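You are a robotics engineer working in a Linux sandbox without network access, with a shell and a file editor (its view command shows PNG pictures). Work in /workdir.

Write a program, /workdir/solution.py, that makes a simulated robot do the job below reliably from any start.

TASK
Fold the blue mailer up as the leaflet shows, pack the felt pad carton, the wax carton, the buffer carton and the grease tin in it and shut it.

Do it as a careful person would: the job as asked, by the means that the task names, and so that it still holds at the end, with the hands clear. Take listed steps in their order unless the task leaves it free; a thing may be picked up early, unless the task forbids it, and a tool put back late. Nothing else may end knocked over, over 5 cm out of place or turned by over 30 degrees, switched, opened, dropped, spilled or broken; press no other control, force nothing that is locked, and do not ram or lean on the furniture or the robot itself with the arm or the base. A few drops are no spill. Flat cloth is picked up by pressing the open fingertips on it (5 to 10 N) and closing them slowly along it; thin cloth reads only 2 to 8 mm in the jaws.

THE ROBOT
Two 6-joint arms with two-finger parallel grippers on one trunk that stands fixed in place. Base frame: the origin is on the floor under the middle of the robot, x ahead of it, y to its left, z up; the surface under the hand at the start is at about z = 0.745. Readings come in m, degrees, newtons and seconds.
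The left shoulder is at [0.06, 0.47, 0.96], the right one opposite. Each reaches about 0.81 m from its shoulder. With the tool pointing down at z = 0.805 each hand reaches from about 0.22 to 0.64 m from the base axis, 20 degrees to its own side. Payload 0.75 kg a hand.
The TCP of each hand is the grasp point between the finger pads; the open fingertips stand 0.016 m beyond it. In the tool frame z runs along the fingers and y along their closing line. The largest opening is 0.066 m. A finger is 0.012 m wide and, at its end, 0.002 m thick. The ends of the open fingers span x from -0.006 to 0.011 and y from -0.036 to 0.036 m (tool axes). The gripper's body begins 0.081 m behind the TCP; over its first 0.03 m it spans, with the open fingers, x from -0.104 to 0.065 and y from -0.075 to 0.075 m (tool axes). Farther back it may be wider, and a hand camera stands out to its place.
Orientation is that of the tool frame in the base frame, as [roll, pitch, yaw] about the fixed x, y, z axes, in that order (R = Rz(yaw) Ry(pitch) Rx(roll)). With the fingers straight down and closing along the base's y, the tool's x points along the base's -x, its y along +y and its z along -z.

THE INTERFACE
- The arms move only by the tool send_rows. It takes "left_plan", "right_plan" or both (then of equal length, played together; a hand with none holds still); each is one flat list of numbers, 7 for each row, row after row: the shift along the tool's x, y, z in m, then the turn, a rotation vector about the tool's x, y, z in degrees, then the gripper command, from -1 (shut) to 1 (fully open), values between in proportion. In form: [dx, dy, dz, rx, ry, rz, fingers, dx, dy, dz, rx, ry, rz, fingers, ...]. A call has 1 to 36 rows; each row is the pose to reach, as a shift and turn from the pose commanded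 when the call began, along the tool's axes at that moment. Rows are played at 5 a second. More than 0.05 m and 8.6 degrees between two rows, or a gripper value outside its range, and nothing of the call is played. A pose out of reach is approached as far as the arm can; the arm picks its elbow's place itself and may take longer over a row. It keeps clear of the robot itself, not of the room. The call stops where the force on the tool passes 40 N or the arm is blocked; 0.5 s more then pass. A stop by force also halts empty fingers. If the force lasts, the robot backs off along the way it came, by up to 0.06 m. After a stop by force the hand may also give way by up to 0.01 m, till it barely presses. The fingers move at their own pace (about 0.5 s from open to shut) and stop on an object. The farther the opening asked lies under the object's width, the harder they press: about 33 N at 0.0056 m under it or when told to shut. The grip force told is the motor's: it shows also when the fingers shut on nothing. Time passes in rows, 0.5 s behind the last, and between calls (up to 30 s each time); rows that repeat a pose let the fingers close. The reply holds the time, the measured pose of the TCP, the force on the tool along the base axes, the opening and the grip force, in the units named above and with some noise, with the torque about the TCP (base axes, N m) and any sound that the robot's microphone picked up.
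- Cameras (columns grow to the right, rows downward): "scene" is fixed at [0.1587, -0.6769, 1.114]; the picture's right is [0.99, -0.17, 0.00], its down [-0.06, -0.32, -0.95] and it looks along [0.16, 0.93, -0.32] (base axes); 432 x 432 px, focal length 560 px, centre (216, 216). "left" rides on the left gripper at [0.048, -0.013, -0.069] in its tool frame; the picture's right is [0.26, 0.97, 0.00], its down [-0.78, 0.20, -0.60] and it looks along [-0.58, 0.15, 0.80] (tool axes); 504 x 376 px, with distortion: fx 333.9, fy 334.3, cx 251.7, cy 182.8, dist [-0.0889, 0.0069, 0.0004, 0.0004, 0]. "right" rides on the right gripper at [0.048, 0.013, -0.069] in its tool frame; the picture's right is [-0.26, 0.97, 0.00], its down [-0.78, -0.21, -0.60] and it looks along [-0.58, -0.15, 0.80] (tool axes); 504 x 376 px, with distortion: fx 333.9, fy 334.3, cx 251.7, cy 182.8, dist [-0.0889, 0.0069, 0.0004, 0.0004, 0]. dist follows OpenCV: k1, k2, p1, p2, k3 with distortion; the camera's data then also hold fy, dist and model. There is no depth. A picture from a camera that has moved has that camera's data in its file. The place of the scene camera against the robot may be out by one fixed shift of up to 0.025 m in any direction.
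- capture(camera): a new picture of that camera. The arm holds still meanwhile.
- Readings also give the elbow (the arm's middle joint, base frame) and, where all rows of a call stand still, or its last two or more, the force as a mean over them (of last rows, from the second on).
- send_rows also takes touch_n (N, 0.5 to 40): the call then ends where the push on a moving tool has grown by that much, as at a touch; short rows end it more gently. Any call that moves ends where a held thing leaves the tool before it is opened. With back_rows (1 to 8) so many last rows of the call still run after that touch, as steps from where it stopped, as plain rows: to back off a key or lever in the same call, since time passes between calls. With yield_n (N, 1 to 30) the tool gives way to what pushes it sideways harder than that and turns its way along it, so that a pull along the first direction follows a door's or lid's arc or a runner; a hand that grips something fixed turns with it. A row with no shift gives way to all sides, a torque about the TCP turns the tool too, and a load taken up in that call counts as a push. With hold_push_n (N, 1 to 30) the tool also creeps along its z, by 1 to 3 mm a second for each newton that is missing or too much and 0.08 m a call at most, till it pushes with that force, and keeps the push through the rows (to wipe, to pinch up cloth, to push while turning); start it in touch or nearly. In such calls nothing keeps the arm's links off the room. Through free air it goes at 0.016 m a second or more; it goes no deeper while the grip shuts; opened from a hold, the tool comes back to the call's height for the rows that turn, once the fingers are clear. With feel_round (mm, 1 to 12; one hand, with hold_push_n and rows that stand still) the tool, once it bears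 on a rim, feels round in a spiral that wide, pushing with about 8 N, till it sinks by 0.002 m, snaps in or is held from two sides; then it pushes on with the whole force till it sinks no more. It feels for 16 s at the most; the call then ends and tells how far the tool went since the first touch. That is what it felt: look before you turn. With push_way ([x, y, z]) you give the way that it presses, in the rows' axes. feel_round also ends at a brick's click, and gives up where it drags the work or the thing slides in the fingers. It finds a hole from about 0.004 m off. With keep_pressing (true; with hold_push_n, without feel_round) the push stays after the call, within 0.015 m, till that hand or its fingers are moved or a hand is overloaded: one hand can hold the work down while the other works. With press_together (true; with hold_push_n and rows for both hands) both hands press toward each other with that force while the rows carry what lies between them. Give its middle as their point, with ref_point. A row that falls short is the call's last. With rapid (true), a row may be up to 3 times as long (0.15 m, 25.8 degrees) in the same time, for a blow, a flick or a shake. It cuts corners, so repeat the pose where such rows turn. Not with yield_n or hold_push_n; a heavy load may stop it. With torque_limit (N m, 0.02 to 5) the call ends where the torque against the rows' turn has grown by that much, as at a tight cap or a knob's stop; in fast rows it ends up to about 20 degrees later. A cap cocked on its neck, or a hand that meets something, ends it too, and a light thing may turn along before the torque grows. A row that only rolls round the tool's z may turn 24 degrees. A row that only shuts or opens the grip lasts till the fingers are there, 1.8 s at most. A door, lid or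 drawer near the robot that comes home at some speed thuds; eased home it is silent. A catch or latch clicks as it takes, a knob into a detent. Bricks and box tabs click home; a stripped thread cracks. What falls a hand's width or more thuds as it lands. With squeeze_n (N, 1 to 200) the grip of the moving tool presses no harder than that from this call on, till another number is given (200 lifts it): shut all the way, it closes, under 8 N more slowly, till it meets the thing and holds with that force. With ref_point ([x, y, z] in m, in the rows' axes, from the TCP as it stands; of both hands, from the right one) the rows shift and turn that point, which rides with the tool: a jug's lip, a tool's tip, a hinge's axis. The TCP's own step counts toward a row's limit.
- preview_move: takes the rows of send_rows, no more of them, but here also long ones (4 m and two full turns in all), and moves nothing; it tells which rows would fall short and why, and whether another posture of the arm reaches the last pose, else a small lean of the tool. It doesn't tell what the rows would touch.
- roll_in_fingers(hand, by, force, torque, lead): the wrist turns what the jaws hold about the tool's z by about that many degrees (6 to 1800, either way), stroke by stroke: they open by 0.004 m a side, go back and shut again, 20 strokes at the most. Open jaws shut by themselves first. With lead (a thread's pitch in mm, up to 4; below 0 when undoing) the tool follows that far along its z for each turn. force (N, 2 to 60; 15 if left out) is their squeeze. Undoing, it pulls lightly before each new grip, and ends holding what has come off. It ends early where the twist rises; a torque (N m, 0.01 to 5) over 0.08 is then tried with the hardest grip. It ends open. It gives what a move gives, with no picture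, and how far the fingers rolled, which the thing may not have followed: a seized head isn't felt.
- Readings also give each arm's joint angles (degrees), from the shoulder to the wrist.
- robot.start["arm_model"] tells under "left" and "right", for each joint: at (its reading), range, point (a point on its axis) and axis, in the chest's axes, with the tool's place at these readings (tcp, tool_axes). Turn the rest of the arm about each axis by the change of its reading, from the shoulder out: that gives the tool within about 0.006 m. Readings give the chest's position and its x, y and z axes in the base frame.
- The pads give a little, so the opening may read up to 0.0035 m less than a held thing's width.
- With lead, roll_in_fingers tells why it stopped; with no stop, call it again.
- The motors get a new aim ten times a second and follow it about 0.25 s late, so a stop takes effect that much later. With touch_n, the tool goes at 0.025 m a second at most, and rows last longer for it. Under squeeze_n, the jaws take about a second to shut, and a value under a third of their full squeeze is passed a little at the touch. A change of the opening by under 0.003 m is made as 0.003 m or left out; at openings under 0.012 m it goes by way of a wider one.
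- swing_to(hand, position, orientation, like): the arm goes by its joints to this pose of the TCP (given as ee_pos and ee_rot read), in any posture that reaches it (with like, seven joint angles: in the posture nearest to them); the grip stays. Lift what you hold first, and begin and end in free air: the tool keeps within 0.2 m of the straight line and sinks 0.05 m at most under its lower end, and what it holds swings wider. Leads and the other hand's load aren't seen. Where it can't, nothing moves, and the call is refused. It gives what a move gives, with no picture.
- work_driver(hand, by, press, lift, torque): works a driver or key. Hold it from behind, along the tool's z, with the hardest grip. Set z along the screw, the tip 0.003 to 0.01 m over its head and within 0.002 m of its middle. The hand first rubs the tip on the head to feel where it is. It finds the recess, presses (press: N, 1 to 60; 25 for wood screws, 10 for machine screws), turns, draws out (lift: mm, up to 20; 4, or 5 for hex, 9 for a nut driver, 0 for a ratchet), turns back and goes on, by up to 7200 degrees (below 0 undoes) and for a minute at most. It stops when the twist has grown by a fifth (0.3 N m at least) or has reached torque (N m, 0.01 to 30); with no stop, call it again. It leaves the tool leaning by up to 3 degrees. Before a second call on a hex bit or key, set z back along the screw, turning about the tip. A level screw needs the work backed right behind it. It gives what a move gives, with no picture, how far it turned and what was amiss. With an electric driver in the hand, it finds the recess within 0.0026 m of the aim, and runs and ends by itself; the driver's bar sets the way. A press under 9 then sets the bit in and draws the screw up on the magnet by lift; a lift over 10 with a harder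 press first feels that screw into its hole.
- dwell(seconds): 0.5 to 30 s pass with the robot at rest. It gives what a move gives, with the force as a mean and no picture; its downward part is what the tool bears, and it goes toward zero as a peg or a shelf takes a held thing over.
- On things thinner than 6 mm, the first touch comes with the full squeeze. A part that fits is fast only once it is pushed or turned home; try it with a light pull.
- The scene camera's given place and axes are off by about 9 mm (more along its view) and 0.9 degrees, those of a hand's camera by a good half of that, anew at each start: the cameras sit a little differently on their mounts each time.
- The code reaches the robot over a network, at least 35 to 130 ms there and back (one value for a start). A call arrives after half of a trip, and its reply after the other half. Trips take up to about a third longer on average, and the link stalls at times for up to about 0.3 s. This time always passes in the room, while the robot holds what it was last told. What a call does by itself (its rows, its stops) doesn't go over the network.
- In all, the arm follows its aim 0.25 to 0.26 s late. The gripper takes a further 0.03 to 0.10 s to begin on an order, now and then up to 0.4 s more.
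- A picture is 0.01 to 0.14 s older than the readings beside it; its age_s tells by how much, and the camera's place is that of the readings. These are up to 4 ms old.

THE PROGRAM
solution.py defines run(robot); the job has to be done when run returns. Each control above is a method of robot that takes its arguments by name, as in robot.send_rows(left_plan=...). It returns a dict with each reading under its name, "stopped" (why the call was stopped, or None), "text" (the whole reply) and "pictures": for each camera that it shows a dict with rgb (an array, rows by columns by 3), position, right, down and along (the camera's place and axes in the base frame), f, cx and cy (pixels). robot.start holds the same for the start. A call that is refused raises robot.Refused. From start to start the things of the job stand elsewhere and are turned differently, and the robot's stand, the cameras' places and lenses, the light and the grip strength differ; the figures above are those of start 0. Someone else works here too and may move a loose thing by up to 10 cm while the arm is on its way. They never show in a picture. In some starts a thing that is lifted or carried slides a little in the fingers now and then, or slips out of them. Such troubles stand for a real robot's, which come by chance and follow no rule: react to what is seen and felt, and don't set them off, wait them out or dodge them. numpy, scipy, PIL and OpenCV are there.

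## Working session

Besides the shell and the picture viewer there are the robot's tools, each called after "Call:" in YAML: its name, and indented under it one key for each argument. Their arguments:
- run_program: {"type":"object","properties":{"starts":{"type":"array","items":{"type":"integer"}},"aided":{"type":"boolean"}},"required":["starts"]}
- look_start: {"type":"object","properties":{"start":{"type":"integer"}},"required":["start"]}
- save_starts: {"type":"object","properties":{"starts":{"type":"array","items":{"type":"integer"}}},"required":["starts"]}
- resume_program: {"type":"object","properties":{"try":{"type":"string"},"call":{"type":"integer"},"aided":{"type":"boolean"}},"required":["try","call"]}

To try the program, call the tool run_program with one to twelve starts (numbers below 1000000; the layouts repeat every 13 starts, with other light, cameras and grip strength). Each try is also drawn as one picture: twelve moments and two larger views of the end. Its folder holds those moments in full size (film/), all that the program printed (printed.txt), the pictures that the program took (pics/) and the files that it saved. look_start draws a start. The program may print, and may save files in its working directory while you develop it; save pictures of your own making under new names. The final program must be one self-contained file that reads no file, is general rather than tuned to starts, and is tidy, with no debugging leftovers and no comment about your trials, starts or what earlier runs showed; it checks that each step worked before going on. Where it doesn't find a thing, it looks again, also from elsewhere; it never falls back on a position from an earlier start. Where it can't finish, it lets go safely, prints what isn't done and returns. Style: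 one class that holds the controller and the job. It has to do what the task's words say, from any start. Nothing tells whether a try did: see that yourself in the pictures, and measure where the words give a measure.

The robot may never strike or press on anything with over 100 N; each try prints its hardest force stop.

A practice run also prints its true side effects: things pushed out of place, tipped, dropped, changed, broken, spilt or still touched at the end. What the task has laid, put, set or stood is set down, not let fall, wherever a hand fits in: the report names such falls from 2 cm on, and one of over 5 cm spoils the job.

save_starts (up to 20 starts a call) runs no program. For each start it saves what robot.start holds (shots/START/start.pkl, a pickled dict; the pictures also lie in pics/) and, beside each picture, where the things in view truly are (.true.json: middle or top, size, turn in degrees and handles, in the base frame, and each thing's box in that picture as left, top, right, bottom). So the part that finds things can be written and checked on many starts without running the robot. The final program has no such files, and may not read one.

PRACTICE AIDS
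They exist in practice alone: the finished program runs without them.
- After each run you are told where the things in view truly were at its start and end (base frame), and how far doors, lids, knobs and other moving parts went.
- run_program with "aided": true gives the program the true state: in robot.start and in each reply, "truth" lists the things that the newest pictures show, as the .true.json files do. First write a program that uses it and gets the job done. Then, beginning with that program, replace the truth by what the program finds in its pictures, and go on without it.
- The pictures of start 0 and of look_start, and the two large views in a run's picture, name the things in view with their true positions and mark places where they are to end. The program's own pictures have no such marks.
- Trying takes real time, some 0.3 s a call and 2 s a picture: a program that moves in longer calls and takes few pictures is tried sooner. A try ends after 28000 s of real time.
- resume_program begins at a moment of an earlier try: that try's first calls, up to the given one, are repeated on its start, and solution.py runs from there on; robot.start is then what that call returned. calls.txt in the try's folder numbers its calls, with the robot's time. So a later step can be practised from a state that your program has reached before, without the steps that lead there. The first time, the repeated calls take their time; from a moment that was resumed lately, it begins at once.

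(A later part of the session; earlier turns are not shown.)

Call:
run_program:
  starts: [52,64,65,77,51,41]
  aided: true

```text
start 52: the program ran to its end; ended at 1550 s after 899 calls; force stops 1, the hardest at 40 N; side effects: none; picture: runs/131_start52/film.png
truly, at the start (base frame, m): blue mailer middle [0.284, 0.305, 0.746], turned -96.0 degrees; felt pad carton middle [0.331, -0.221, 0.763], turned 160.0 degrees; blue mailer inside top [0.288, 0.305, 0.748], turned -96.0 degrees; wax carton middle [0.354, -0.157, 0.763], turned 160.0 degrees; buffer carton middle [0.377, -0.095, 0.763], turned 160.0 degrees; grease tin middle [0.361, -0.015, 0.763], turned 160.0 degrees; spares board middle [0.364, -0.129, 0.749], turned 160.0 degrees; blue mailer back wall middle [0.377, 0.295, 0.746], turned to -0.0 degrees (shut 90.0, open 0.0); blue mailer lid middle [0.469, 0.285, 0.746], turned to -0.0 degrees (shut 90.0, open 0.0); blue mailer left back ear middle [0.39, 0.422, 0.746], turned to 0.0 degrees (shut 90.0, open 0.0); blue mailer left lid wing middle [0.482, 0.4, 0.746], turned to 0.0 degrees (shut 90.0, open 0.0); blue mailer right inner wall middle [0.261, 0.099, 0.746], turned to 0.0 degrees (shut 90.0, open 0.0); blue mailer left outer wall middle [0.299, 0.44, 0.746], turned to 0.0 degrees (shut 90.0, open 0.0); blue mailer right back ear middle [0.362, 0.168, 0.746], turned to 0.0 degrees (shut 90.0, open 0.0); blue mailer right lid wing middle [0.457, 0.169, 0.746], turned to 0.0 degrees (shut 90.0, open 0.0); blue mailer tuck flap middle [0.557, 0.275, 0.746], turned to -0.0 degrees (shut 90.0, open 0.0)
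truly, at the end (base frame, m): blue mailer left wall top middle [0.445, 0.297, 0.812], turned to 80.8 degrees (shut 90.0, open 0.0); blue mailer left lid wing middle [0.442, 0.288, 0.785], turned to 92.8 degrees (shut 90.0, open 0.0); blue mailer left outer wall middle [0.446, 0.3, 0.779], turned to 89.6 degrees (shut 90.0, open 0.0); blue mailer left inner wall middle [0.444, 0.293, 0.781], turned to 98.5 degrees (shut 90.0, open 0.0); blue mailer right wall top middle [0.38, 0.107, 0.812], turned to 79.7 degrees (shut 90.0, open 0.0); blue mailer lid middle [0.413, 0.202, 0.809], turned to 91.1 degrees (shut 90.0, open 0.0); blue mailer front wall middle [0.354, 0.222, 0.779], turned to 89.3 degrees (shut 90.0, open 0.0); blue mailer tuck flap middle [0.357, 0.221, 0.778], turned to 88.5 degrees (shut 90.0, open 0.0); blue mailer right lid wing middle [0.383, 0.116, 0.785], turned to 92.9 degrees (shut 90.0, open 0.0); blue mailer right outer wall middle [0.379, 0.104, 0.779], turned to 89.7 degrees (shut 90.0, open 0.0); blue mailer right inner wall middle [0.381, 0.11, 0.781], turned to 100.5 degrees (shut 90.0, open 0.0); blue mailer back wall middle [0.47, 0.182, 0.779], turned to 91.1 degrees (shut 90.0, open 0.0); mailer leaflet middle [0.704, 0.356, 0.878], turned -84.0 degrees; spares board middle [0.37, -0.12, 0.749], turned 150.0 degrees
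truly, parts that move: blue mailer back wall turns from 90 (shut) to 0 (open) degrees: -0 at the start, -0 to 147.8 on the way, 91.1 at the end; blue mailer lid turns from 90 (shut) to 0 (open) degrees: -0 at the start, -4.5 to 91.1 on the way, 91.1 at the end; blue mailer left back ear turns from 90 (shut) to 0 (open) degrees: 0 at the start, -31.1 to 159.6 on the way, 89.6 at the end; blue mailer left lid wing turns from 90 (shut) to 0 (open) degrees: 0 at the start, 0 to 172 on the way, 92.8 at the end; blue mailer right inner wall turns from 90 (shut) to 0 (open) degrees: 0 at the start, -0.8 to 120.5 on the way, 100.5 at the end; blue mailer left outer wall turns from 90 (shut) to 0 (open) degrees: 0 at the start, 0 to 90.4 on the way, 89.6 at the end; blue mailer right back ear turns from 90 (shut) to 0 (open) degrees: 0 at the start, -9.9 to 145.6 on the way, 89.6 at the end; blue mailer right lid wing turns from 90 (shut) to 0 (open) degrees: 0 at the start, 0 to 172 on the way, 92.9 at the end
DONE @1550

start 64: the program ran to its end; ended at 1532 s after 910 calls; force stops 0; side effects: none; picture: runs/131_start64/film.png
truly, at the start (base frame, m): blue mailer middle [0.431, 0.313, 0.746], turned -71.0 degrees; felt pad carton middle [0.464, -0.048, 0.763], turned 46.0 degrees; blue mailer inside top [0.435, 0.315, 0.748], turned -71.0 degrees; wax carton middle [0.513, -0.095, 0.763], turned 46.0 degrees; buffer carton middle [0.56, -0.141, 0.763], turned 46.0 degrees; grease tin middle [0.64, -0.159, 0.763], turned 46.0 degrees; blue mailer right front ear middle [0.385, 0.163, 0.746], turned to -0.0 degrees (shut 90.0, open 0.0); blue mailer front wall middle [0.342, 0.283, 0.746], turned to 0.0 degrees (shut 90.0, open 0.0);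 blue mailer right outer wall middle [0.475, 0.185, 0.746], turned to 0.0 degrees (shut 90.0, open 0.0); blue mailer right wall top middle [0.487, 0.151, 0.746], turned to 0.0 degrees (shut 90.0, open 0.0); blue mailer right inner wall middle [0.499, 0.117, 0.746], turned to 0.0 degrees (shut 90.0, open 0.0); blue mailer right back ear middle [0.56, 0.223, 0.746], turned to 0.0 degrees (shut 90.0, open 0.0); blue mailer left front ear middle [0.302, 0.404, 0.746], turned to -0.0 degrees (shut 90.0, open 0.0); blue mailer back wall middle [0.52, 0.344, 0.746], turned to -0.0 degrees (shut 90.0, open 0.0); blue mailer left outer wall middle [0.387, 0.442, 0.746], turned to 0.0 degrees (shut 90.0, open 0.0); blue mailer left wall top middle [0.375, 0.476, 0.746], turned to 0.0 degrees (shut 90.0, open 0.0)
truly, at the end (base frame, m): blue mailer left wall top middle [0.432, 0.298, 0.812], turned to 86.2 degrees (shut 90.0, open 0.0); blue mailer left lid wing middle [0.429, 0.289, 0.785], turned to 93.3 degrees (shut 90.0, open 0.0); blue mailer left outer wall middle [0.433, 0.301, 0.779], turned to 89.6 degrees (shut 90.0, open 0.0); blue mailer left inner wall middle [0.431, 0.294, 0.78], turned to 93.2 degrees (shut 90.0, open 0.0); blue mailer right wall top middle [0.365, 0.109, 0.812], turned to 80.2 degrees (shut 90.0, open 0.0); blue mailer lid middle [0.399, 0.204, 0.809], turned to 91.1 degrees (shut 90.0, open 0.0); blue mailer right outer wall middle [0.364, 0.106, 0.779], turned to 89.7 degrees (shut 90.0, open 0.0); blue mailer right lid wing middle [0.369, 0.118, 0.785], turned to 92.7 degrees (shut 90.0, open 0.0); blue mailer right inner wall middle [0.366, 0.112, 0.781], turned to 100.0 degrees (shut 90.0, open 0.0); blue mailer front wall middle [0.34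, 0.224, 0.779], turned to 89.2 degrees (shut 90.0, open 0.0); blue mailer tuck flap middle [0.343, 0.223, 0.778], turned to 88.5 degrees (shut 90.0, open 0.0); blue mailer back wall middle [0.456, 0.183, 0.779], turned to 91.1 degrees (shut 90.0, open 0.0); spares board middle [0.544, -0.111, 0.749], turned 48.0 degrees
truly, parts that move: blue mailer right front ear turns from 90 (shut) to 0 (open) degrees: -0 at the start, -9.6 to 172 on the way, 89.6 at the end; blue mailer front wall turns from 90 (shut) to 0 (open) degrees: 0 at the start, 0 to 148.5 on the way, 89.2 at the end; blue mailer right outer wall turns from 90 (shut) to 0 (open) degrees: 0 at the start, 0 to 90.5 on the way, 89.7 at the end; blue mailer right wall top turns from 90 (shut) to 0 (open) degrees: 0 at the start, -1.6 to 102.9 on the way, 80.2 at the end; blue mailer right inner wall turns from 90 (shut) to 0 (open) degrees: 0 at the start, 0 to 121.4 on the way, 100 at the end; blue mailer right back ear turns from 90 (shut) to 0 (open) degrees: 0 at the start, -9.2 to 147.1 on the way, 89.6 at the end; blue mailer left front ear turns from 90 (shut) to 0 (open) degrees: -0 at the start, -33.3 to 161.5 on the way, 89.5 at the end; blue mailer back wall turns from 90 (shut) to 0 (open) degrees: -0 at the start, -0 to 147.4 on the way, 91.1 at the end
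DONE @1532

start 65: the program ran to its end; ended at 1628 s after 886 calls; force stops 1, the hardest at 42 N; side effects: none; picture: runs/131_start65/film.png
truly, at the start (base frame, m): blue mailer middle [0.284, 0.305, 0.746], turned -96.0 degrees; felt pad carton middle [0.331, -0.221, 0.763], turned 160.0 degrees; blue mailer inside top [0.288, 0.305, 0.748], turned -96.0 degrees; wax carton middle [0.354, -0.157, 0.763], turned 160.0 degrees; buffer carton middle [0.376, -0.095, 0.763], turned 160.0 degrees; grease tin middle [0.361, -0.015, 0.763], turned 160.0 degrees; spares board middle [0.364, -0.129, 0.749], turned 160.0 degrees; blue mailer right back ear middle [0.362, 0.168, 0.746], turned to 0.0 degrees (shut 90.0, open 0.0); blue mailer back wall middle [0.377, 0.295, 0.746], turned to -0.0 degrees (shut 90.0, open 0.0); blue mailer right inner wall middle [0.261, 0.099, 0.746], turned to 0.0 degrees (shut 90.0, open 0.0); blue mailer right outer wall middle [0.269, 0.17, 0.746], turned to 0.0 degrees (shut 90.0, open 0.0); blue mailer right wall top middle [0.265, 0.134, 0.746], turned to 0.0 degrees (shut 90.0, open 0.0); blue mailer right lid wing middle [0.457, 0.169, 0.746], turned to 0.0 degrees (shut 90.0, open 0.0); blue mailer lid middle [0.469, 0.284, 0.746], turned to -0.0 degrees (shut 90.0, open 0.0); blue mailer right front ear middle [0.177, 0.189, 0.746], turned to -0.0 degrees (shut 90.0, open 0.0); blue mailer front wall middle [0.19, 0.315, 0.746], turned to 0.0 degrees (shut 90.0, open 0.0)
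truly, at the end (base frame, m): blue mailer left wall top middle [0.441, 0.301, 0.812], turned to 81.5 degrees (shut 90.0, open 0.0); blue mailer right wall top middle [0.385, 0.109, 0.812], turned to 81.2 degrees (shut 90.0, open 0.0); blue mailer left lid wing middle [0.439, 0.292, 0.785], turned to 93.5 degrees (shut 90.0, open 0.0); blue mailer left outer wall middle [0.442, 0.305, 0.779], turned to 89.6 degrees (shut 90.0, open 0.0); blue mailer left inner wall middle [0.44, 0.298, 0.781], turned to 97.8 degrees (shut 90.0, open 0.0); blue mailer right lid wing middle [0.388, 0.118, 0.785], turned to 93.1 degrees (shut 90.0, open 0.0); blue mailer right outer wall middle [0.384, 0.106, 0.779], turned to 89.7 degrees (shut 90.0, open 0.0); blue mailer right inner wall middle [0.386, 0.112, 0.781], turned to 99.0 degrees (shut 90.0, open 0.0); blue mailer lid middle [0.413, 0.205, 0.809], turned to 91.2 degrees (shut 90.0, open 0.0); blue mailer front wall middle [0.353, 0.223, 0.779], turned to 89.4 degrees (shut 90.0, open 0.0); blue mailer tuck flap middle [0.356, 0.222, 0.778], turned to 88.4 degrees (shut 90.0, open 0.0); blue mailer back wall middle [0.471, 0.188, 0.779], turned to 91.0 degrees (shut 90.0, open 0.0); mailer leaflet middle [0.705, 0.356, 0.878], turned -83.0 degrees; spares board middle [0.365, -0.118, 0.749], turned 155.0 degrees
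truly, parts that move: blue mailer right back ear turns from 90 (shut) to 0 (open) degrees: 0 at the start, -10.1 to 146.9 on the way, 89.9 at the end; blue mailer back wall turns from 90 (shut) to 0 (open) degrees: -0 at the start, -0 to 147.8 on the way, 91 at the end; blue mailer right inner wall turns from 90 (shut) to 0 (open) degrees: 0 at the start, -0.5 to 119.2 on the way, 99 at the end; blue mailer right outer wall turns from 90 (shut) to 0 (open) degrees: 0 at the start, 0 to 90.4 on the way, 89.7 at the end; blue mailer right wall top turns from 90 (shut) to 0 (open) degrees: 0 at the start, 0 to 110.9 on the way, 81.2 at the end; blue mailer right lid wing turns from 90 (shut) to 0 (open) degrees: 0 at the start, 0 to 172 on the way, 93.1 at the end; blue mailer lid turns from 90 (shut) to 0 (open) degrees: -0 at the start, -3.4 to 91.5 on the way, 91.2 at the end; blue mailer right front ear turns from 90 (shut) to 0 (open) degrees: -0 at the start, -9.9 to 172 on the way, 89.6 at the end
DONE @1627

start 77: the program ran to its end; ended at 1694 s after 973 calls; force stops 1, the hardest at 40 N; side effects: spare buffers was dropped, not set down; buffer carton was let fall 7 cm into its place; picture: runs/131_start77/film.png
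truly, at the start (base frame, m): blue mailer middle [0.431, 0.313, 0.746], turned -71.0 degrees; felt pad carton middle [0.464, -0.048, 0.763], turned 46.0 degrees; blue mailer inside top [0.435, 0.315, 0.748], turned -71.0 degrees; wax carton middle [0.513, -0.095, 0.763], turned 46.0 degrees; buffer carton middle [0.56, -0.141, 0.763], turned 46.0 degrees; grease tin middle [0.64, -0.159, 0.763], turned 46.0 degrees; blue mailer right front ear middle [0.385, 0.163, 0.746], turned to -0.0 degrees (shut 90.0, open 0.0); blue mailer front wall middle [0.342, 0.283, 0.746], turned to 0.0 degrees (shut 90.0, open 0.0); blue mailer right outer wall middle [0.475, 0.185, 0.746], turned to 0.0 degrees (shut 90.0, open 0.0); blue mailer right wall top middle [0.487, 0.151, 0.746], turned to 0.0 degrees (shut 90.0, open 0.0); spares board middle [0.534, -0.116, 0.749], turned 46.0 degrees; blue mailer right inner wall middle [0.499, 0.117, 0.746], turned to 0.0 degrees (shut 90.0, open 0.0); blue mailer left front ear middle [0.302, 0.404, 0.746], turned to -0.0 degrees (shut 90.0, open 0.0); blue mailer right back ear middle [0.56, 0.223, 0.746], turned to 0.0 degrees (shut 90.0, open 0.0); blue mailer back wall middle [0.52, 0.344, 0.746], turned to -0.0 degrees (shut 90.0, open 0.0); blue mailer left outer wall middle [0.387, 0.442, 0.746], turned to 0.0 degrees (shut 90.0, open 0.0)
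truly, at the end (base frame, m): blue mailer left wall top middle [0.441, 0.302, 0.812], turned to 81.7 degrees (shut 90.0, open 0.0); blue mailer left lid wing middle [0.439, 0.293, 0.785], turned to 93.0 degrees (shut 90.0, open 0.0); blue mailer left outer wall middle [0.442, 0.305, 0.779], turned to 89.6 degrees (shut 90.0, open 0.0); blue mailer left inner wall middle [0.44, 0.298, 0.78], turned to 97.6 degrees (shut 90.0, open 0.0); blue mailer right wall top middle [0.387, 0.109, 0.812], turned to 81.4 degrees (shut 90.0, open 0.0); blue mailer lid middle [0.414, 0.205, 0.809], turned to 91.2 degrees (shut 90.0, open 0.0); blue mailer right outer wall middle [0.386, 0.106, 0.779], turned to 89.7 degrees (shut 90.0, open 0.0); blue mailer right lid wing middle [0.39, 0.118, 0.785], turned to 93.6 degrees (shut 90.0, open 0.0); blue mailer right inner wall middle [0.388, 0.112, 0.781], turned to 98.9 degrees (shut 90.0, open 0.0); blue mailer front wall middle [0.354, 0.222, 0.779], turned to 89.3 degrees (shut 90.0, open 0.0); blue mailer tuck flap middle [0.357, 0.221, 0.778], turned to 88.5 degrees (shut 90.0, open 0.0); blue mailer back wall middle [0.473, 0.189, 0.779], turned to 91.1 degrees (shut 90.0, open 0.0); spares board middle [0.535, -0.109, 0.749], turned 31.0 degrees
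truly, parts that move: blue mailer right front ear turns from 90 (shut) to 0 (open) degrees: -0 at the start, -9.4 to 165.1 on the way, 89.6 at the end; blue mailer front wall turns from 90 (shut) to 0 (open) degrees: 0 at the start, 0 to 147.9 on the way, 89.3 at the end; blue mailer right outer wall turns from 90 (shut) to 0 (open) degrees: 0 at the start, 0 to 90.4 on the way, 89.7 at the end; blue mailer right wall top turns from 90 (shut) to 0 (open) degrees: 0 at the start, 0 to 107.7 on the way, 81.4 at the end; blue mailer right inner wall turns from 90 (shut) to 0 (open) degrees: 0 at the start, -0.8 to 119.1 on the way, 98.9 at the end; blue mailer left front ear turns from 90 (shut) to 0 (open) degrees: -0 at the start, -34 to 160.3 on the way, 89.5 at the end; blue mailer right back ear turns from 90 (shut) to 0 (open) degrees: 0 at the start, -10.2 to 145.3 on the way, 89.6 at the end; blue mailer back wall turns from 90 (shut) to 0 (open) degrees: -0 at the start, -0 to 148 on the way, 91.1 at the end
DONE @1694

start 51: the program ran to its end; ended at 1506 s after 889 calls; force stops 0; side effects: none; picture: runs/131_start51/film.png
truly, at the start (base frame, m): blue mailer middle [0.431, 0.313, 0.746], turned -71.0 degrees; felt pad carton middle [0.464, -0.048, 0.763], turned 46.0 degrees; blue mailer inside top [0.435, 0.315, 0.748], turned -71.0 degrees; wax carton middle [0.513, -0.095, 0.763], turned 46.0 degrees; buffer carton middle [0.56, -0.141, 0.763], turned 46.0 degrees; grease tin middle [0.64, -0.159, 0.763], turned 46.0 degrees; blue mailer front wall middle [0.342, 0.283, 0.746], turned to 0.0 degrees (shut 90.0, open 0.0); blue mailer right outer wall middle [0.475, 0.185, 0.746], turned to 0.0 degrees (shut 90.0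, open 0.0); blue mailer right front ear middle [0.385, 0.163, 0.746], turned to -0.0 degrees (shut 90.0, open 0.0); blue mailer back wall middle [0.52, 0.344, 0.746], turned to -0.0 degrees (shut 90.0, open 0.0); blue mailer right wall top middle [0.487, 0.151, 0.746], turned to 0.0 degrees (shut 90.0, open 0.0); blue mailer right back ear middle [0.56, 0.223, 0.746], turned to 0.0 degrees (shut 90.0, open 0.0); blue mailer right inner wall middle [0.499, 0.117, 0.746], turned to 0.0 degrees (shut 90.0, open 0.0); blue mailer left outer wall middle [0.387, 0.442, 0.746], turned to 0.0 degrees (shut 90.0, open 0.0); blue mailer left front ear middle [0.302, 0.404, 0.746], turned to -0.0 degrees (shut 90.0, open 0.0); blue mailer left back ear middle [0.477, 0.464, 0.746], turned to 0.0 degrees (shut 90.0, open 0.0)
truly, at the end (base frame, m): blue mailer left wall top middle [0.45, 0.301, 0.812], turned to 81.8 degrees (shut 90.0, open 0.0); blue mailer left lid wing middle [0.447, 0.292, 0.785], turned to 92.9 degrees (shut 90.0, open 0.0); blue mailer left outer wall middle [0.451, 0.304, 0.779], turned to 89.6 degrees (shut 90.0, open 0.0); blue mailer left inner wall middle [0.448, 0.298, 0.78], turned to 97.5 degrees (shut 90.0, open 0.0); blue mailer right wall top middle [0.388, 0.11, 0.812], turned to 80.3 degrees (shut 90.0, open 0.0); blue mailer lid middle [0.419, 0.206, 0.809], turned to 91.2 degrees (shut 90.0, open 0.0); blue mailer right outer wall middle [0.387, 0.107, 0.779], turned to 89.7 degrees (shut 90.0, open 0.0); blue mailer right lid wing middle [0.392, 0.119, 0.785], turned to 93.1 degrees (shut 90.0, open 0.0); blue mailer right inner wall middle [0.389, 0.114, 0.781], turned to 99.6 degrees (shut 90.0, open 0.0); blue mailer front wall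 middle [0.36, 0.225, 0.779], turned to 89.3 degrees (shut 90.0, open 0.0); blue mailer tuck flap middle [0.363, 0.224, 0.778], turned to 88.5 degrees (shut 90.0, open 0.0); blue mailer back wall middle [0.477, 0.187, 0.779], turned to 91.1 degrees (shut 90.0, open 0.0); spares board middle [0.538, -0.115, 0.749], turned 48.0 degrees
truly, parts that move: blue mailer front wall turns from 90 (shut) to 0 (open) degrees: 0 at the start, 0 to 148.5 on the way, 89.3 at the end; blue mailer right outer wall turns from 90 (shut) to 0 (open) degrees: 0 at the start, 0 to 90.4 on the way, 89.7 at the end; blue mailer right front ear turns from 90 (shut) to 0 (open) degrees: -0 at the start, -9.7 to 170.5 on the way, 89.6 at the end; blue mailer back wall turns from 90 (shut) to 0 (open) degrees: -0 at the start, -0 to 147.7 on the way, 91.1 at the end; blue mailer right wall top turns from 90 (shut) to 0 (open) degrees: 0 at the start, 0 to 109.7 on the way, 80.3 at the end; blue mailer right back ear turns from 90 (shut) to 0 (open) degrees: 0 at the start, -9.6 to 145.8 on the way, 89.6 at the end; blue mailer right inner wall turns from 90 (shut) to 0 (open) degrees: 0 at the start, 0 to 119.2 on the way, 99.6 at the end; blue mailer left outer wall turns from 90 (shut) to 0 (open) degrees: 0 at the start, 0 to 90.4 on the way, 89.6 at the end
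DONE @1506

start 41: the program ran to its end; ended at 1562 s after 865 calls; force stops 1, the hardest at 40 N; side effects: none; picture: runs/131_start41/film.png
truly, at the start (base frame, m): blue mailer middle [0.316, 0.228, 0.746], turned -72.0 degrees; felt pad carton middle [0.39, -0.311, 0.763], turned -180.0 degrees; blue mailer inside top [0.32, 0.23, 0.748], turned -72.0 degrees; wax carton middle [0.39, -0.243, 0.763], turned -180.0 degrees; buffer carton middle [0.39, -0.177, 0.763], turned -180.0 degrees; grease tin middle [0.348, -0.107, 0.763], turned -180.0 degrees; blue mailer right back ear middle [0.444, 0.137, 0.746], turned to 0.0 degrees (shut 90.0, open 0.0); blue mailer right outer wall middle [0.359, 0.099, 0.746], turned to 0.0 degrees (shut 90.0, open 0.0); spares board middle [0.39, -0.213, 0.749], turned -180.0 degrees; blue mailer right wall top middle [0.37, 0.065, 0.746], turned to 0.0 degrees (shut 90.0, open 0.0); blue mailer back wall middle [0.405, 0.258, 0.746], turned to -0.0 degrees (shut 90.0, open 0.0); blue mailer right inner wall middle [0.381, 0.032, 0.746], turned to 0.0 degrees (shut 90.0, open 0.0); blue mailer right front ear middle [0.268, 0.078, 0.746], turned to -0.0 degrees (shut 90.0, open 0.0); blue mailer right lid wing middle [0.53, 0.177, 0.746], turned to 0.0 degrees (shut 90.0, open 0.0); blue mailer front wall middle [0.227, 0.199, 0.746], turned to 0.0 degrees (shut 90.0, open 0.0); blue mailer lid middle [0.493, 0.287, 0.746], turned to -0.0 degrees (shut 90.0, open 0.0)
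truly, at the end (base frame, m): blue mailer left wall top middle [0.443, 0.183, 0.812], turned to 81.2 degrees (shut 90.0, open 0.0); blue mailer left lid wing middle [0.44, 0.174, 0.785], turned to 93.4 degrees (shut 90.0, open 0.0); blue mailer left outer wall middle [0.444, 0.186, 0.779], turned to 89.6 degrees (shut 90.0, open 0.0); blue mailer left inner wall middle [0.441, 0.18, 0.781], turned to 98.1 degrees (shut 90.0, open 0.0); blue mailer right wall top middle [0.373, -0.005, 0.812], turned to 79.4 degrees (shut 90.0, open 0.0); blue mailer lid middle [0.408, 0.089, 0.809], turned to 91.2 degrees (shut 90.0, open 0.0); blue mailer right lid wing middle [0.377, 0.004, 0.785], turned to 93.3 degrees (shut 90.0, open 0.0); blue mailer front wall middle [0.35, 0.111, 0.779], turned to 89.3 degrees (shut 90.0, open 0.0); blue mailer tuck flap middle [0.353, 0.11, 0.778], turned to 88.4 degrees (shut 90.0, open 0.0); blue mailer right inner wall middle [0.374, -0.002, 0.781], turned to 100.8 degrees (shut 90.0, open 0.0); blue mailer right outer wall middle [0.372, -0.008, 0.779], turned to 89.7 degrees (shut 90.0, open 0.0); blue mailer back wall middle [0.465, 0.068, 0.779], turned to 91.0 degrees (shut 90.0, open 0.0); spares board middle [0.403, -0.213, 0.749], turned 180.0 degrees; mailer leaflet middle [0.804, 0.239, 0.878], turned -81.0 degrees
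truly, parts that move: blue mailer right back ear turns from 90 (shut) to 0 (open) degrees: 0 at the start, -9.8 to 147.3 on the way, 89.7 at the end; blue mailer right outer wall turns from 90 (shut) to 0 (open) degrees: 0 at the start, 0 to 90.4 on the way, 89.7 at the end; blue mailer right wall top turns from 90 (shut) to 0 (open) degrees: 0 at the start, 0 to 107.5 on the way, 79.4 at the end; blue mailer back wall turns from 90 (shut) to 0 (open) degrees: -0 at the start, -0 to 147.4 on the way, 91 at the end; blue mailer right inner wall turns from 90 (shut) to 0 (open) degrees: 0 at the start, -0.7 to 122.3 on the way, 100.8 at the end; blue mailer right front ear turns from 90 (shut) to 0 (open) degrees: -0 at the start, -10 to 167.3 on the way, 89.6 at the end; blue mailer right lid wing turns from 90 (shut) to 0 (open) degrees: 0 at the start, 0 to 172 on the way, 93.3 at the end; blue mailer front wall turns from 90 (shut) to 0 (open) degrees: 0 at the start, 0 to 148.5 on the way, 89.3 at the end
DONE @1562
```

```bash
cd /workdir; for k in 52 64 65 77 51 41; do echo "== $k"; grep -n -B1 -A1 "TROUBLE" runs/131_start$k/trace.txt | cut -c1-190; grep "heard" runs/131_start$k/trace.txt | cut -c1-150; done
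```

```text
== 52
29-@402.8 trouble r 112,-83,237 e -0,-0,-0 F -2,-2,-1 w65.9 
30:   TROUBLE @402.8  M398,154,-2
31-   at follow:1808 follow:387 play:1805 play:342
@866.6 sq22 rock4 r -6,-100,21 e -0,0,-2 F -9,-7,7 w8.8  riw=101 rwt=80 heard: click, click
@1061.9 sq22 rock4 l -11,98,21 e -1,2,-2 F -2,11,9 w9.0  liw=101 lwt=80 heard: click, click
== 64
5-@104.2 trouble r -49,-468,282 e 2,1,13 F -12,-6,-4 w66.0 
6:   TROUBLE @104.2 
7-   at look_round:1529 survey_goods:1870 survey_goods:905
@824.4 sq22 rock4 r -6,-101,26 e -1,-1,-2 F -9,-8,7 w9.7  riw=100 rwt=80 heard: click, click
== 65
28-@396.6 trouble r 103,-105,214 e 0,-0,-0 F -1,-1,-1 w65.8 
29:   TROUBLE @396.6 
30-   at follow:1808 follow:387 play:1805 play:342
--
210-@1598.9 trouble r 107,-512,12 e -0,-0,0 F -1,1,0 w58.0 
211:   TROUBLE @1598.9 
212-   at follow:1808 follow:387 play:1805 play:342
@886.3 sq22 rock4 r -12,-101,19 e -0,-1,-2 F -13,-8,9 w10.1  riw=100 rwt=80 heard: click, click
@1082.8 sq22 rock6 l -11,96,21 e 0,6,-1 F -1,13,9 w8.6  M429,63,26 liw=100 lwt=80 heard: click, click
== 77
33-@437.7 trouble r 83,-212,166 e -1,-1,-5 F 2,-0,2 w65.9 
34:   TROUBLE @437.7 
35-   at follow:1808 follow:387 play:1805 play:342
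--
165-@1320.1 trouble r 16,-43,101 e -1,1,-1 F -2,-2,1 w0.0 
166:   TROUBLE @1320.1 
167-   at carry:1394 approach:910 travel:520 play:1805 play:342
@1122.5 sq22 rock6 l -10,96,21 e 1,5,-2 F -1,13,8 w8.9  M432,62,27 liw=100 lwt=80 heard: click, click
== 51
@828.5 sq22 rock4 r -14,-99,18 e -1,-1,-2 F -10,-8,10 w9.6  M375,135,28 riw=101 rwt=80 heard: click, click
@1015.3 sq22 rock6 l -9,94,21 e 2,4,-2 F -0,12,9 w8.6  M432,64,27 liw=100 lwt=81 heard: click, click
== 41
28-@387.2 trouble r -88,-37,217 e -2,-1,-4 F -1,-1,2 w66.1 
29:   TROUBLE @387.2 
30-   at follow:1808 follow:387 play:1805 play:342
@859.6 sq22 rock4 r -8,-101,23 e -1,-0,-2 F -12,-7,9 w9.5  riw=101 rwt=80 heard: click, click
@1052.7 sq22 rock6 l -11,94,23 e 1,4,-1 F -1,12,9 w8.8  M433,59,26 liw=100 lwt=80 heard: click, click
```

```bash
cd /workdir; sed -n '/== 12/,/== 16/p' runs/131_start77/trace.txt | cut -c1-230
```

```text
== 12 felt pad carton packed @1136
@1144 obs46 0.08 355,38,13 e2,-6,-1
@1153 obs47 0.08 349,41,14 e2,-4,-0
@1157 board [ 496. -252.  116.] end -372 boar[-2. -4.] felt[ 1. -2.]
carry r q5 38 cost 37 gap 22 9 28 22 16 8 8 8 16 16 | 12/15/-0 -0/15/0 -0/15/0 -0/15/0 liw:f 10 lwt:f 10
@1174 patch 7640 1.0 [70. 42.]
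@1180.0 pinch r 56,-221,19 e 2,1,2 F -6,-3,2 w41.4  M347,45,14 liw=99
@1186 obs48 0.09 349,40,14 e2,-5,0
@1195.0 down r 5,44,15 e 1,2,4 F -8,-10,2 w41.4 
@1206 board [ 494. -244.  116.] end -372
@1212 obs49 0.08 348,42,13 e1,-3,-1
== 13 wax carton packed @1212
@1235 board [ 496. -253.  114.] end -372 boar[-2. -5.] wax [-2. -5.]
carry r q5 86 cost 28 gap 40 10 40 21 16 8 8 7 16 15 | -168/15/-0 -0/15/0 -0/15/0 -0/15/0 felt pad carton:f 8 lid:b[ 80 -37 -51] 15
@1245 patch 5227 1.0 [83. 27.]
@1250.6 pinch r 69,-290,16 e -1,-0,-1 F 4,1,3 w25.2 
@1261 obs50 0.13 349,40,14 e2,-5,0
@1269.8 down r 3,1,13 e -1,2,2 F -7,-8,2 w25.2 
@1280 board [ 494. -244.  116.] end -372
@1286 obs51 0.09 348,42,13 e1,-3,-1
== 14 buffer carton packed @1286
@1296 board [ 413. -222.   26.] end -372 buff[ 0. -3.]
carry r q5 82 cost 46 gap 40 9 40 17 12 6 6 5 12 12 | -168/25/0 -0/25/0 -0/25/0 -0/25/0 wax carton:f 6 riw:f 10
@1304 patch 11822 -1.0 [52. 38.]
@1309.3 pinch r -26,-344,15 e -2,-1,-2 F 1,1,3 w39.2 
buffer carton carried: the right arm was stopped: stopped in row 13 (right hand): the held thing left the tool; the commanded pose is now the measured one
@1320.1 trouble l -69,200,191 e 0,-0,0 F 1,1,-1 w65.9 
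@1320.1 trouble r 16,-43,101 e -1,1,-1 F -2,-2,1 w0.0 
   TROUBLE @1320.1 
   at carry:1394 approach:910 travel:520 play:1805 play:342
@1338 board [ 494. -246.  116.] end -372
@1345 obs52 0.15 349,42,14 e2,-3,0
== 15 grease tin packed @1345
@1362 board [ 495. -252.  116.] end -372 boar[-3. -4.] grea[-0. -6.]
carry r q5 70 cost 35 gap 40 12 40 31 16 8 2 1 20 23 | 0/0/-56 0/0/0 0/0/0 0/0/0 buffer carton:f 2 wax carton:f 8
@1370 patch 5753 -3.0 [35. 36.]
@1374.9 pinch r 140,-414,16 e -2,-2,-1 F -6,-0,2 w40.3 
@1381 obs53 0.14 349,40,14 e2,-5,0
@1390.1 down r -26,-39,16 e -2,3,5 F -10,-8,8 w40.3 
@1401 board [ 493. -244.  116.] end -373
@1406 obs54 0.15 349,43,14 e2,-2,-0
== 16 flap folded @1406
```

```bash
cd /workdir; for r in runs/131_start* runs/121_start* runs/12[34]_start*; do echo "$r $(awk '/^== 12/,/^== 16/' $r/trace.txt | grep -E " (pinch|down) r" | sed -E 's/^@([0-9]+)\.[0-9] (pinch|down) r -?[0-9]+,-?[0-9]+,(-?[0-9]+) e [-0-9]+,[-0-9]+,(-?[0-9]+) F [-0-9,]+ w([0-9.]+).*/\2@\1 z\3 e\4 w\5;/' | tr '\n' ' ')"; done | sed 's/pinch/P/g; s/down/D/g'; sed -n 1,200p s/00_head.py | grep -n "GOODS\|SLOTS\|BOARD\|PACKING" ; grep -n "def travel" -A45 s/40_plan.py
```

```text
runs/131_start41 P@1107 z18 e1 w40.9; D@1123 z13 e2 w40.9; P@1156 z18 e1 w25.2; D@1170 z12 e1 w25.2; P@1200 z18 e1 w38.8; D@1211 z12 e1 w38.8; P@1242 z19 e2 w40.3; D@1252 z13 e2 w40.3; 
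runs/131_start51 P@1061 z18 e1 w41.0; D@1079 z13 e2 w41.0; P@1111 z17 e0 w25.3; D@1128 z11 e0 w25.3; P@1158 z15 e-2 w39.0; D@1173 z10 e-1 w39.0; P@1207 z15 e-2 w40.0; D@1221 z14 e3 w40.0; 
runs/131_start52 P@1107 z16 e-1 w41.2; D@1126 z10 e-1 w41.2; P@1155 z17 e-0 w25.2; D@1169 z13 e2 w25.2; P@1197 z16 e-1 w39.3; D@1209 z13 e2 w39.3; P@1239 z17 e0 w40.1; D@1252 z13 e2 w40.1; 
runs/131_start64 P@1068 z16 e-1 w41.2; D@1085 z10 e-1 w41.2; P@1116 z16 e-1 w25.3; D@1133 z12 e1 w25.3; P@1167 z15 e-2 w39.3; D@1184 z12 e1 w39.3; P@1225 z18 e1 w40.0; D@1239 z11 e0 w40.0; 
runs/131_start65 P@1139 z16 e-1 w41.1; D@1155 z12 e1 w41.1; P@1188 z17 e-0 w25.2; D@1202 z11 e-0 w25.2; P@1240 z16 e-1 w39.0; D@1252 z11 e-0 w39.0; P@1284 z17 e-0 w40.3; D@1294 z10 e-1 w40.3; 
runs/131_start77 P@1180 z19 e2 w41.4; D@1195 z15 e4 w41.4; P@1250 z16 e-1 w25.2; D@1269 z13 e2 w25.2; P@1309 z15 e-2 w39.2; P@1374 z16 e-1 w40.3; D@1390 z16 e5 w40.3; 
runs/121_start41 P@1134 z17 e0 w40.9; D@1149 z15 e4 w40.9; P@1183 z19 e2 w25.2; D@1198 z13 e2 w25.2; P@1228 z18 e1 w39.2; D@1243 z13 e2 w39.2; P@1271 z16 e-1 w40.3; D@1284 z14 e3 w40.3; 
runs/121_start42 P@1059 z16 e-1 w41.3; D@1077 z15 e4 w41.3; P@1110 z19 e2 w25.1; D@1127 z14 e3 w25.1; P@1160 z16 e-1 w38.9; D@1176 z14 e3 w38.9; P@1204 z16 e-1 w40.3; D@1217 z11 e0 w40.3; 
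runs/121_start43 P@1054 z19 e2 w41.2; D@1070 z13 e2 w41.2; P@1098 z18 e1 w25.4; D@1111 z16 e5 w25.4; P@1142 z17 e-0 w39.4; D@1158 z17 e6 w39.4; P@1187 z15 e-2 w40.4; D@1200 z18 e7 w40.2; 
runs/121_start51 P@1061 z17 e0 w41.3; D@1079 z11 e0 w41.3; P@1112 z16 e-1 w25.3; D@1129 z13 e2 w25.3; P@1170 z15 e-2 w39.0; D@1187 z11 e-0 w39.0; P@1223 z16 e-1 w40.0; D@1239 z10 e-1 w40.0; 
runs/123_start51 
runs/124_start41 
61:GOODS = {"felt pad carton": (70, 42, 194), "wax carton": (85, 26, 8), "buffer carton": (55, 40, -52),
63:SLOTS = dict(zip(GOODS, [(4, 42), (4, -1), (25, -43), (-24, -43)]))
64:GOODS_HEIGHT = 18.0
65:BOARD = (280, 150, 9.0)
68:PACKING_PLACE = (360, 33, 13)
65:    def travel(self, hand, target, rest=1):
66-        """Takes the hand through free air to a pose, round whatever stands in the way."""
67-        opening, ends = target[2], np.array([self.joints[hand], target[4]])
68-        clouds = self.surroundings(hand)
69-
70-        def gap(joints):
71-            fingers, body, _ = self.room(hand, joints, max(opening, self.opening[hand]), clouds)
72-            tips, tools = self.pose_of(hand, joints)
73-            height = tips[:, 2] + 16 * tools[:, 2, 2] - opening / 2 * np.abs(tools[:, 2, 1]) - TABLE
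74-            height = height - 75 * bool(self.carried)
75-            return np.minimum(np.minimum(fingers, body), height)
76-
77-        def line(a, b):
78-            return np.linspace(a, b, int(np.abs((b - a) * [2, 2, 1.5, 1, 1, 0.7]).max() / 4) + 2)
79-
80-        shares = self.random.uniform(-0.1, 1.1, (300, 1))
81-        nodes = ends[0] + shares * (ends[1] - ends[0]) + self.random.normal(size=(300, 6)) * [15, 15, 15, 20, 20, 30]
82-        tips, tools = self.pose_of(hand, ends)
83-        backed = [self.joints_for(hand, tips - out * tools[..., 2] + [0, 0, up], tools, ends)
84-                  for out, up in ((40, 0), (0, 40), (60, 60), (120, 0), (0, 140))]
85-        nodes = np.vstack([*backed, nodes - [0, 15, 0, 0, 0, 0]])
86-        nodes = nodes[((nodes > JOINT_RANGE[0] + 5) & (nodes < JOINT_RANGE[1] - 5)).all(1) & (np.abs(nodes[:, 4]) > 15)]
87-        nodes = np.vstack([ends, nodes[gap(nodes) > 25]])
88-        lengths = np.linalg.norm((nodes[:, None] - nodes[None]) * [2, 2, 1.5, 1, 1, 0.7], axis=-1) + 5
89-        lengths += (600 if self.carried else 60) * (nodes[:, None, 4] * nodes[:, 4] < 0)
90-        allowed, checked = np.minimum(np.r_[gap(ends) - 2, np.full(len(nodes) - 2, 20)], 20), set()
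91-        while True:
92-            parents = dijkstra(lengths, False, 1, return_predecessors=True)[1]
93-            route = [0]
94-            while route[-1] != 1:
95-                route.append(parents[route[-1]])
96-            legs = [leg for leg in zip(route, route[1:]) if leg not in checked]
97-            if not legs or len(checked) > 400:
98-                break
99-            for a, b in legs:
100-                joints = line(nodes[a], nodes[b])
101-                steps = np.arange(len(joints))
102-                short = np.minimum(np.minimum(allowed[a] + steps, allowed[b] + steps[::-1]), 20) - gap(joints)
103-                lengths[a, b] = lengths[b, a] = lengths[a, b] + 100 * max(short.max(), 0)
104-                checked.add((a, b))
105-        rows = []
106-        for a, b in zip(route, route[1:]):
107-            for joints in line(nodes[a], nodes[b])[:0:-2][::-1]:
108-                if abs(joints[4]) > 8 or nodes[a, 4] * nodes[b, 4] > 0:
109-                    if joints[4] * (rows[-1][0] if rows else self.joints[hand])[4] < 0:
110-                        self.play(hand, rows, 0)
```

```bash
cd /workdir; awk '$2>1300 && $2<1346' runs/131_start77/calls.txt; cat dev/tp.py | cut -c1-200; python3 dev/tp.py 131_start77 1300 1346 slr 4 0.9
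```

```text
719 1301.6 s send_rows
720 1302.6 s send_rows
721 1303.7 s send_rows
722 1303.8 s capture
723 1305.9 s send_rows
724 1309.3 s send_rows
725 1311.0 s send_rows
726 1314.4 s send_rows
727 1318.4 s send_rows
728 1319.2 s swing_to
729 1320.1 s swing_to
730 1320.2 s capture
731 1321.0 s swing_to
732 1322.3 s send_rows
733 1323.9 s send_rows
734 1324.8 s swing_to
735 1325.7 s swing_to
736 1327.1 s send_rows
737 1328.9 s send_rows
738 1329.8 s swing_to
739 1331.3 s send_rows
740 1332.4 s send_rows
741 1332.5 s capture
742 1334.6 s send_rows
743 1335.6 s send_rows
744 1335.8 s capture
745 1337.3 s send_rows
746 1338.4 s send_rows
747 1338.5 s capture
748 1341.4 s send_rows
749 1344.9 s send_rows
750 1345.0 s capture
751 1345.2 s capture
752 1345.3 s capture
"""tp.py RUN T0 T1 [cams] [cols] [scale]: the program's pictures between two times."""
import sys,glob,cv2,json,numpy as np,os
a=sys.argv; d=glob.glob(f'/workdir/runs/{a[1]}')[0]; T=[(int(l.split()[0]),float(l.split()[1])) for l in open(d+'/calls.txt') if l.split()[-1]=='capture']
cams=a[4] if len(a)>4 else 'slr'; cols=int(a[5]) if len(a)>5 else 3; sc=float(a[6]) if len(a)>6 else .8; ims=[]
P=[p for p in sorted(glob.glob(d+'/pics/*.png'),key=lambda p:int(os.path.basename(p).split('_')[0])) if not os.path.basename(p).startswith('000')]; assert len(P)==len(T),(len(P),len(T))
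for p,(n,t) in zip(P,T):
    c=os.path.basename(p)[:-4].split('_')[1]
    if float(a[2])<=t<=float(a[3]) and c[0] in cams:
        im=cv2.imread(p); J=json.load(open(p[:-3]+'json'))
        if c!='scene' and J['down'][2]>0: im=im[::-1,::-1]
        if c=='scene': im=np.pad(cv2.resize(im,(376,376),interpolation=cv2.INTER_AREA),((0,0),(64,64),(0,0)))
        im=cv2.resize((255*(im/255.)**.75).astype(np.uint8),None,fx=sc,fy=sc,interpolation=cv2.INTER_AREA); cv2.putText(im,f'{n} {c[0]} {t}',(3,14),0,.5,(0,255,255),1); ims.append(im)
print(len(ims))
while len(ims)%cols: ims.append(np.zeros_like(ims[0]))
cv2.imwrite('/tmp/a.png',np.vstack([np.hstack(ims[r:r+cols]) for r in range(0,len(ims),cols)]))
8
```

View /tmp/a.png

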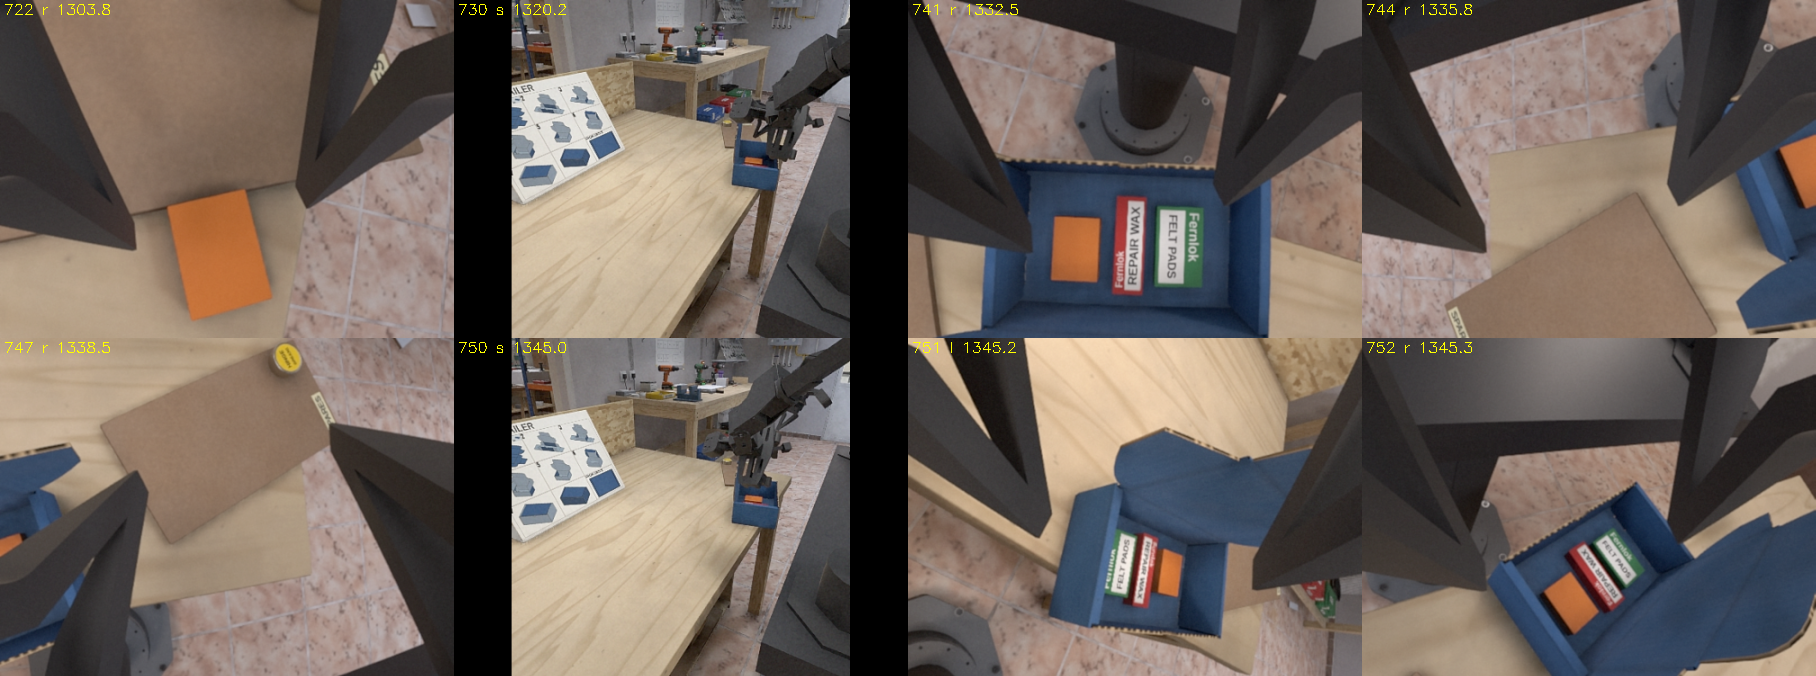

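```bash
cd /workdir; python3 dev/tp.py 131_start77 1150 1300 r 5 0.75; head -32 runs/131_start77/trace.txt | cut -c1-200
```

```text
21
== -2 blank and goods found @0
@71 cal s3 l4 l3 l3 l2 s3 r4 r6 r5 r5 s3 [-0.2  0.2  0.1 -0.   0.7] [ 0.4  0.1  0.7 -0.2  0.1]
@82 board [ 536. -123.  134.] end -334 boar[ 2. -7.] felt[ 1. -3.] wax [ 1. -5.] buff[ 2. -6.] grea[ 1. -7.]
== -1 blank laid out @82
slide r q5 57 cost 14 gap 27 13 13 40 40 40 40 40 | 26/10/180 26/10/180 26/10/180 26/10/180
@99 board [ 534. -124.  136.] end -339
slide r q5 59 cost 12 gap 37 31 29 40 40 40 40 40 | 28/10/180 28/10/180 28/10/180 28/10/180
@110 board [ 515. -254.  120.] end -371 boar[-2. -7.] felt[ 1. -3.] wax [ 1. -4.] buff[ 0. -3.] grea[ 0. -4.]
@137 board [ 494. -253.  116.] end -372 boar[-2. -7.] felt[ 2. -3.] wax [ 2. -5.] buff[ 1. -4.] grea[-5. -7.]
@143 obs0 0.09 437,309,18 e6,-4,-1
@160 obs1 0.09 382,213,22 e4,-3,-0
@174 obs2 0.09 369,166,23 e3,-4,-1
@185.2 floor 3.1 r 72,-211,3 e 0,1,1 F -7,-5,5 w0.0  M366,170,24
@194 obs3 0.11 337,176,7 e4,-2,-0
@320 cal s3 l4 l3 l3 l2 s3 r4 r6 r5 r5 s3 s3 l3 l3 l3 l4 l-3 l-4 l-4 s2 r4 r3 r-4 r-4 r-4 r-3 r-6 s2 [-0.4 -0.7  0.3  0.1  0.7] [ 0.5  1.   0.4 -0.3  0.2]
== 0 back wall up @320
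pin_base r q5 23 cost 13 gap 22 27 19 11 | 45/42/75 45/42/75 45/42/75 45/42/75
@340 obs4 0.09 336,175,7 e3,-3,-0
@344.2 pinned r -4,-7,3 e -4,-2,-2 F -2,-2,24 w0.0  M334,181,7
@346 obs5 0.12 337,178,6 e3,-3,-1
@362.4 floor 1.4 l 92,124,6 e 2,1,0 F -1,7,-2 w65.9  M334,180,7
@364.0 pried l 93,111,41 e 3,-2,3 F -3,8,-2 w65.9  lbe=38
@368 obs6 0.09 339,176,6 e5,-4,-1 bw=-0 lbe=13 rbe=-1
fold_wall l q5 -57 cost 95 gap 40 32 32 22 17 28 23 22 22 17 11 8 14 16 22 15 8 16 16 32 40 | -90/50/-90 -86/60/-137 -83/50/105 -86/70/-178 lw:b[-59  -3 -52] 29 lbe:b[ 22   0 -32] 32
@389.6 pinch l 112,104,6 e 1,1,1 F -7,3,5 w1.9  M335,180,7 lbe=51
@395.6 at 100 l 51,107,53 e -1,2,2 F 1,2,20 w1.9  lbe=0 bw=100
@405.9 at end l 19,106,31 e 2,2,6 F -2,6,31 w3.3  M333,180,6 lbe=-31 bw=148
@422 obs7 0.11 335,177,4 e3,-3,-1 bw=75 lbe=3 rbe=9(-10)
== 1 front wall up @422
slide l q5 35 cost 10 gap 27 20 20 40 40 40 40 40 | -45/10/-180 -45/10/-180 -45/10/-180 -45/10/-180
sliding: the left arm was stopped: stopped in row 7 (left hand): the force on the tool passed its limit at 40 N (the readings are from after the stop); the commanded pose is now the measured one
@437.7 trouble l 95,-40,5 e -0,0,0 F 3,-3,-1 w57.7  M436,144,4 bw=69 lbe=3 rbe=-10
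```

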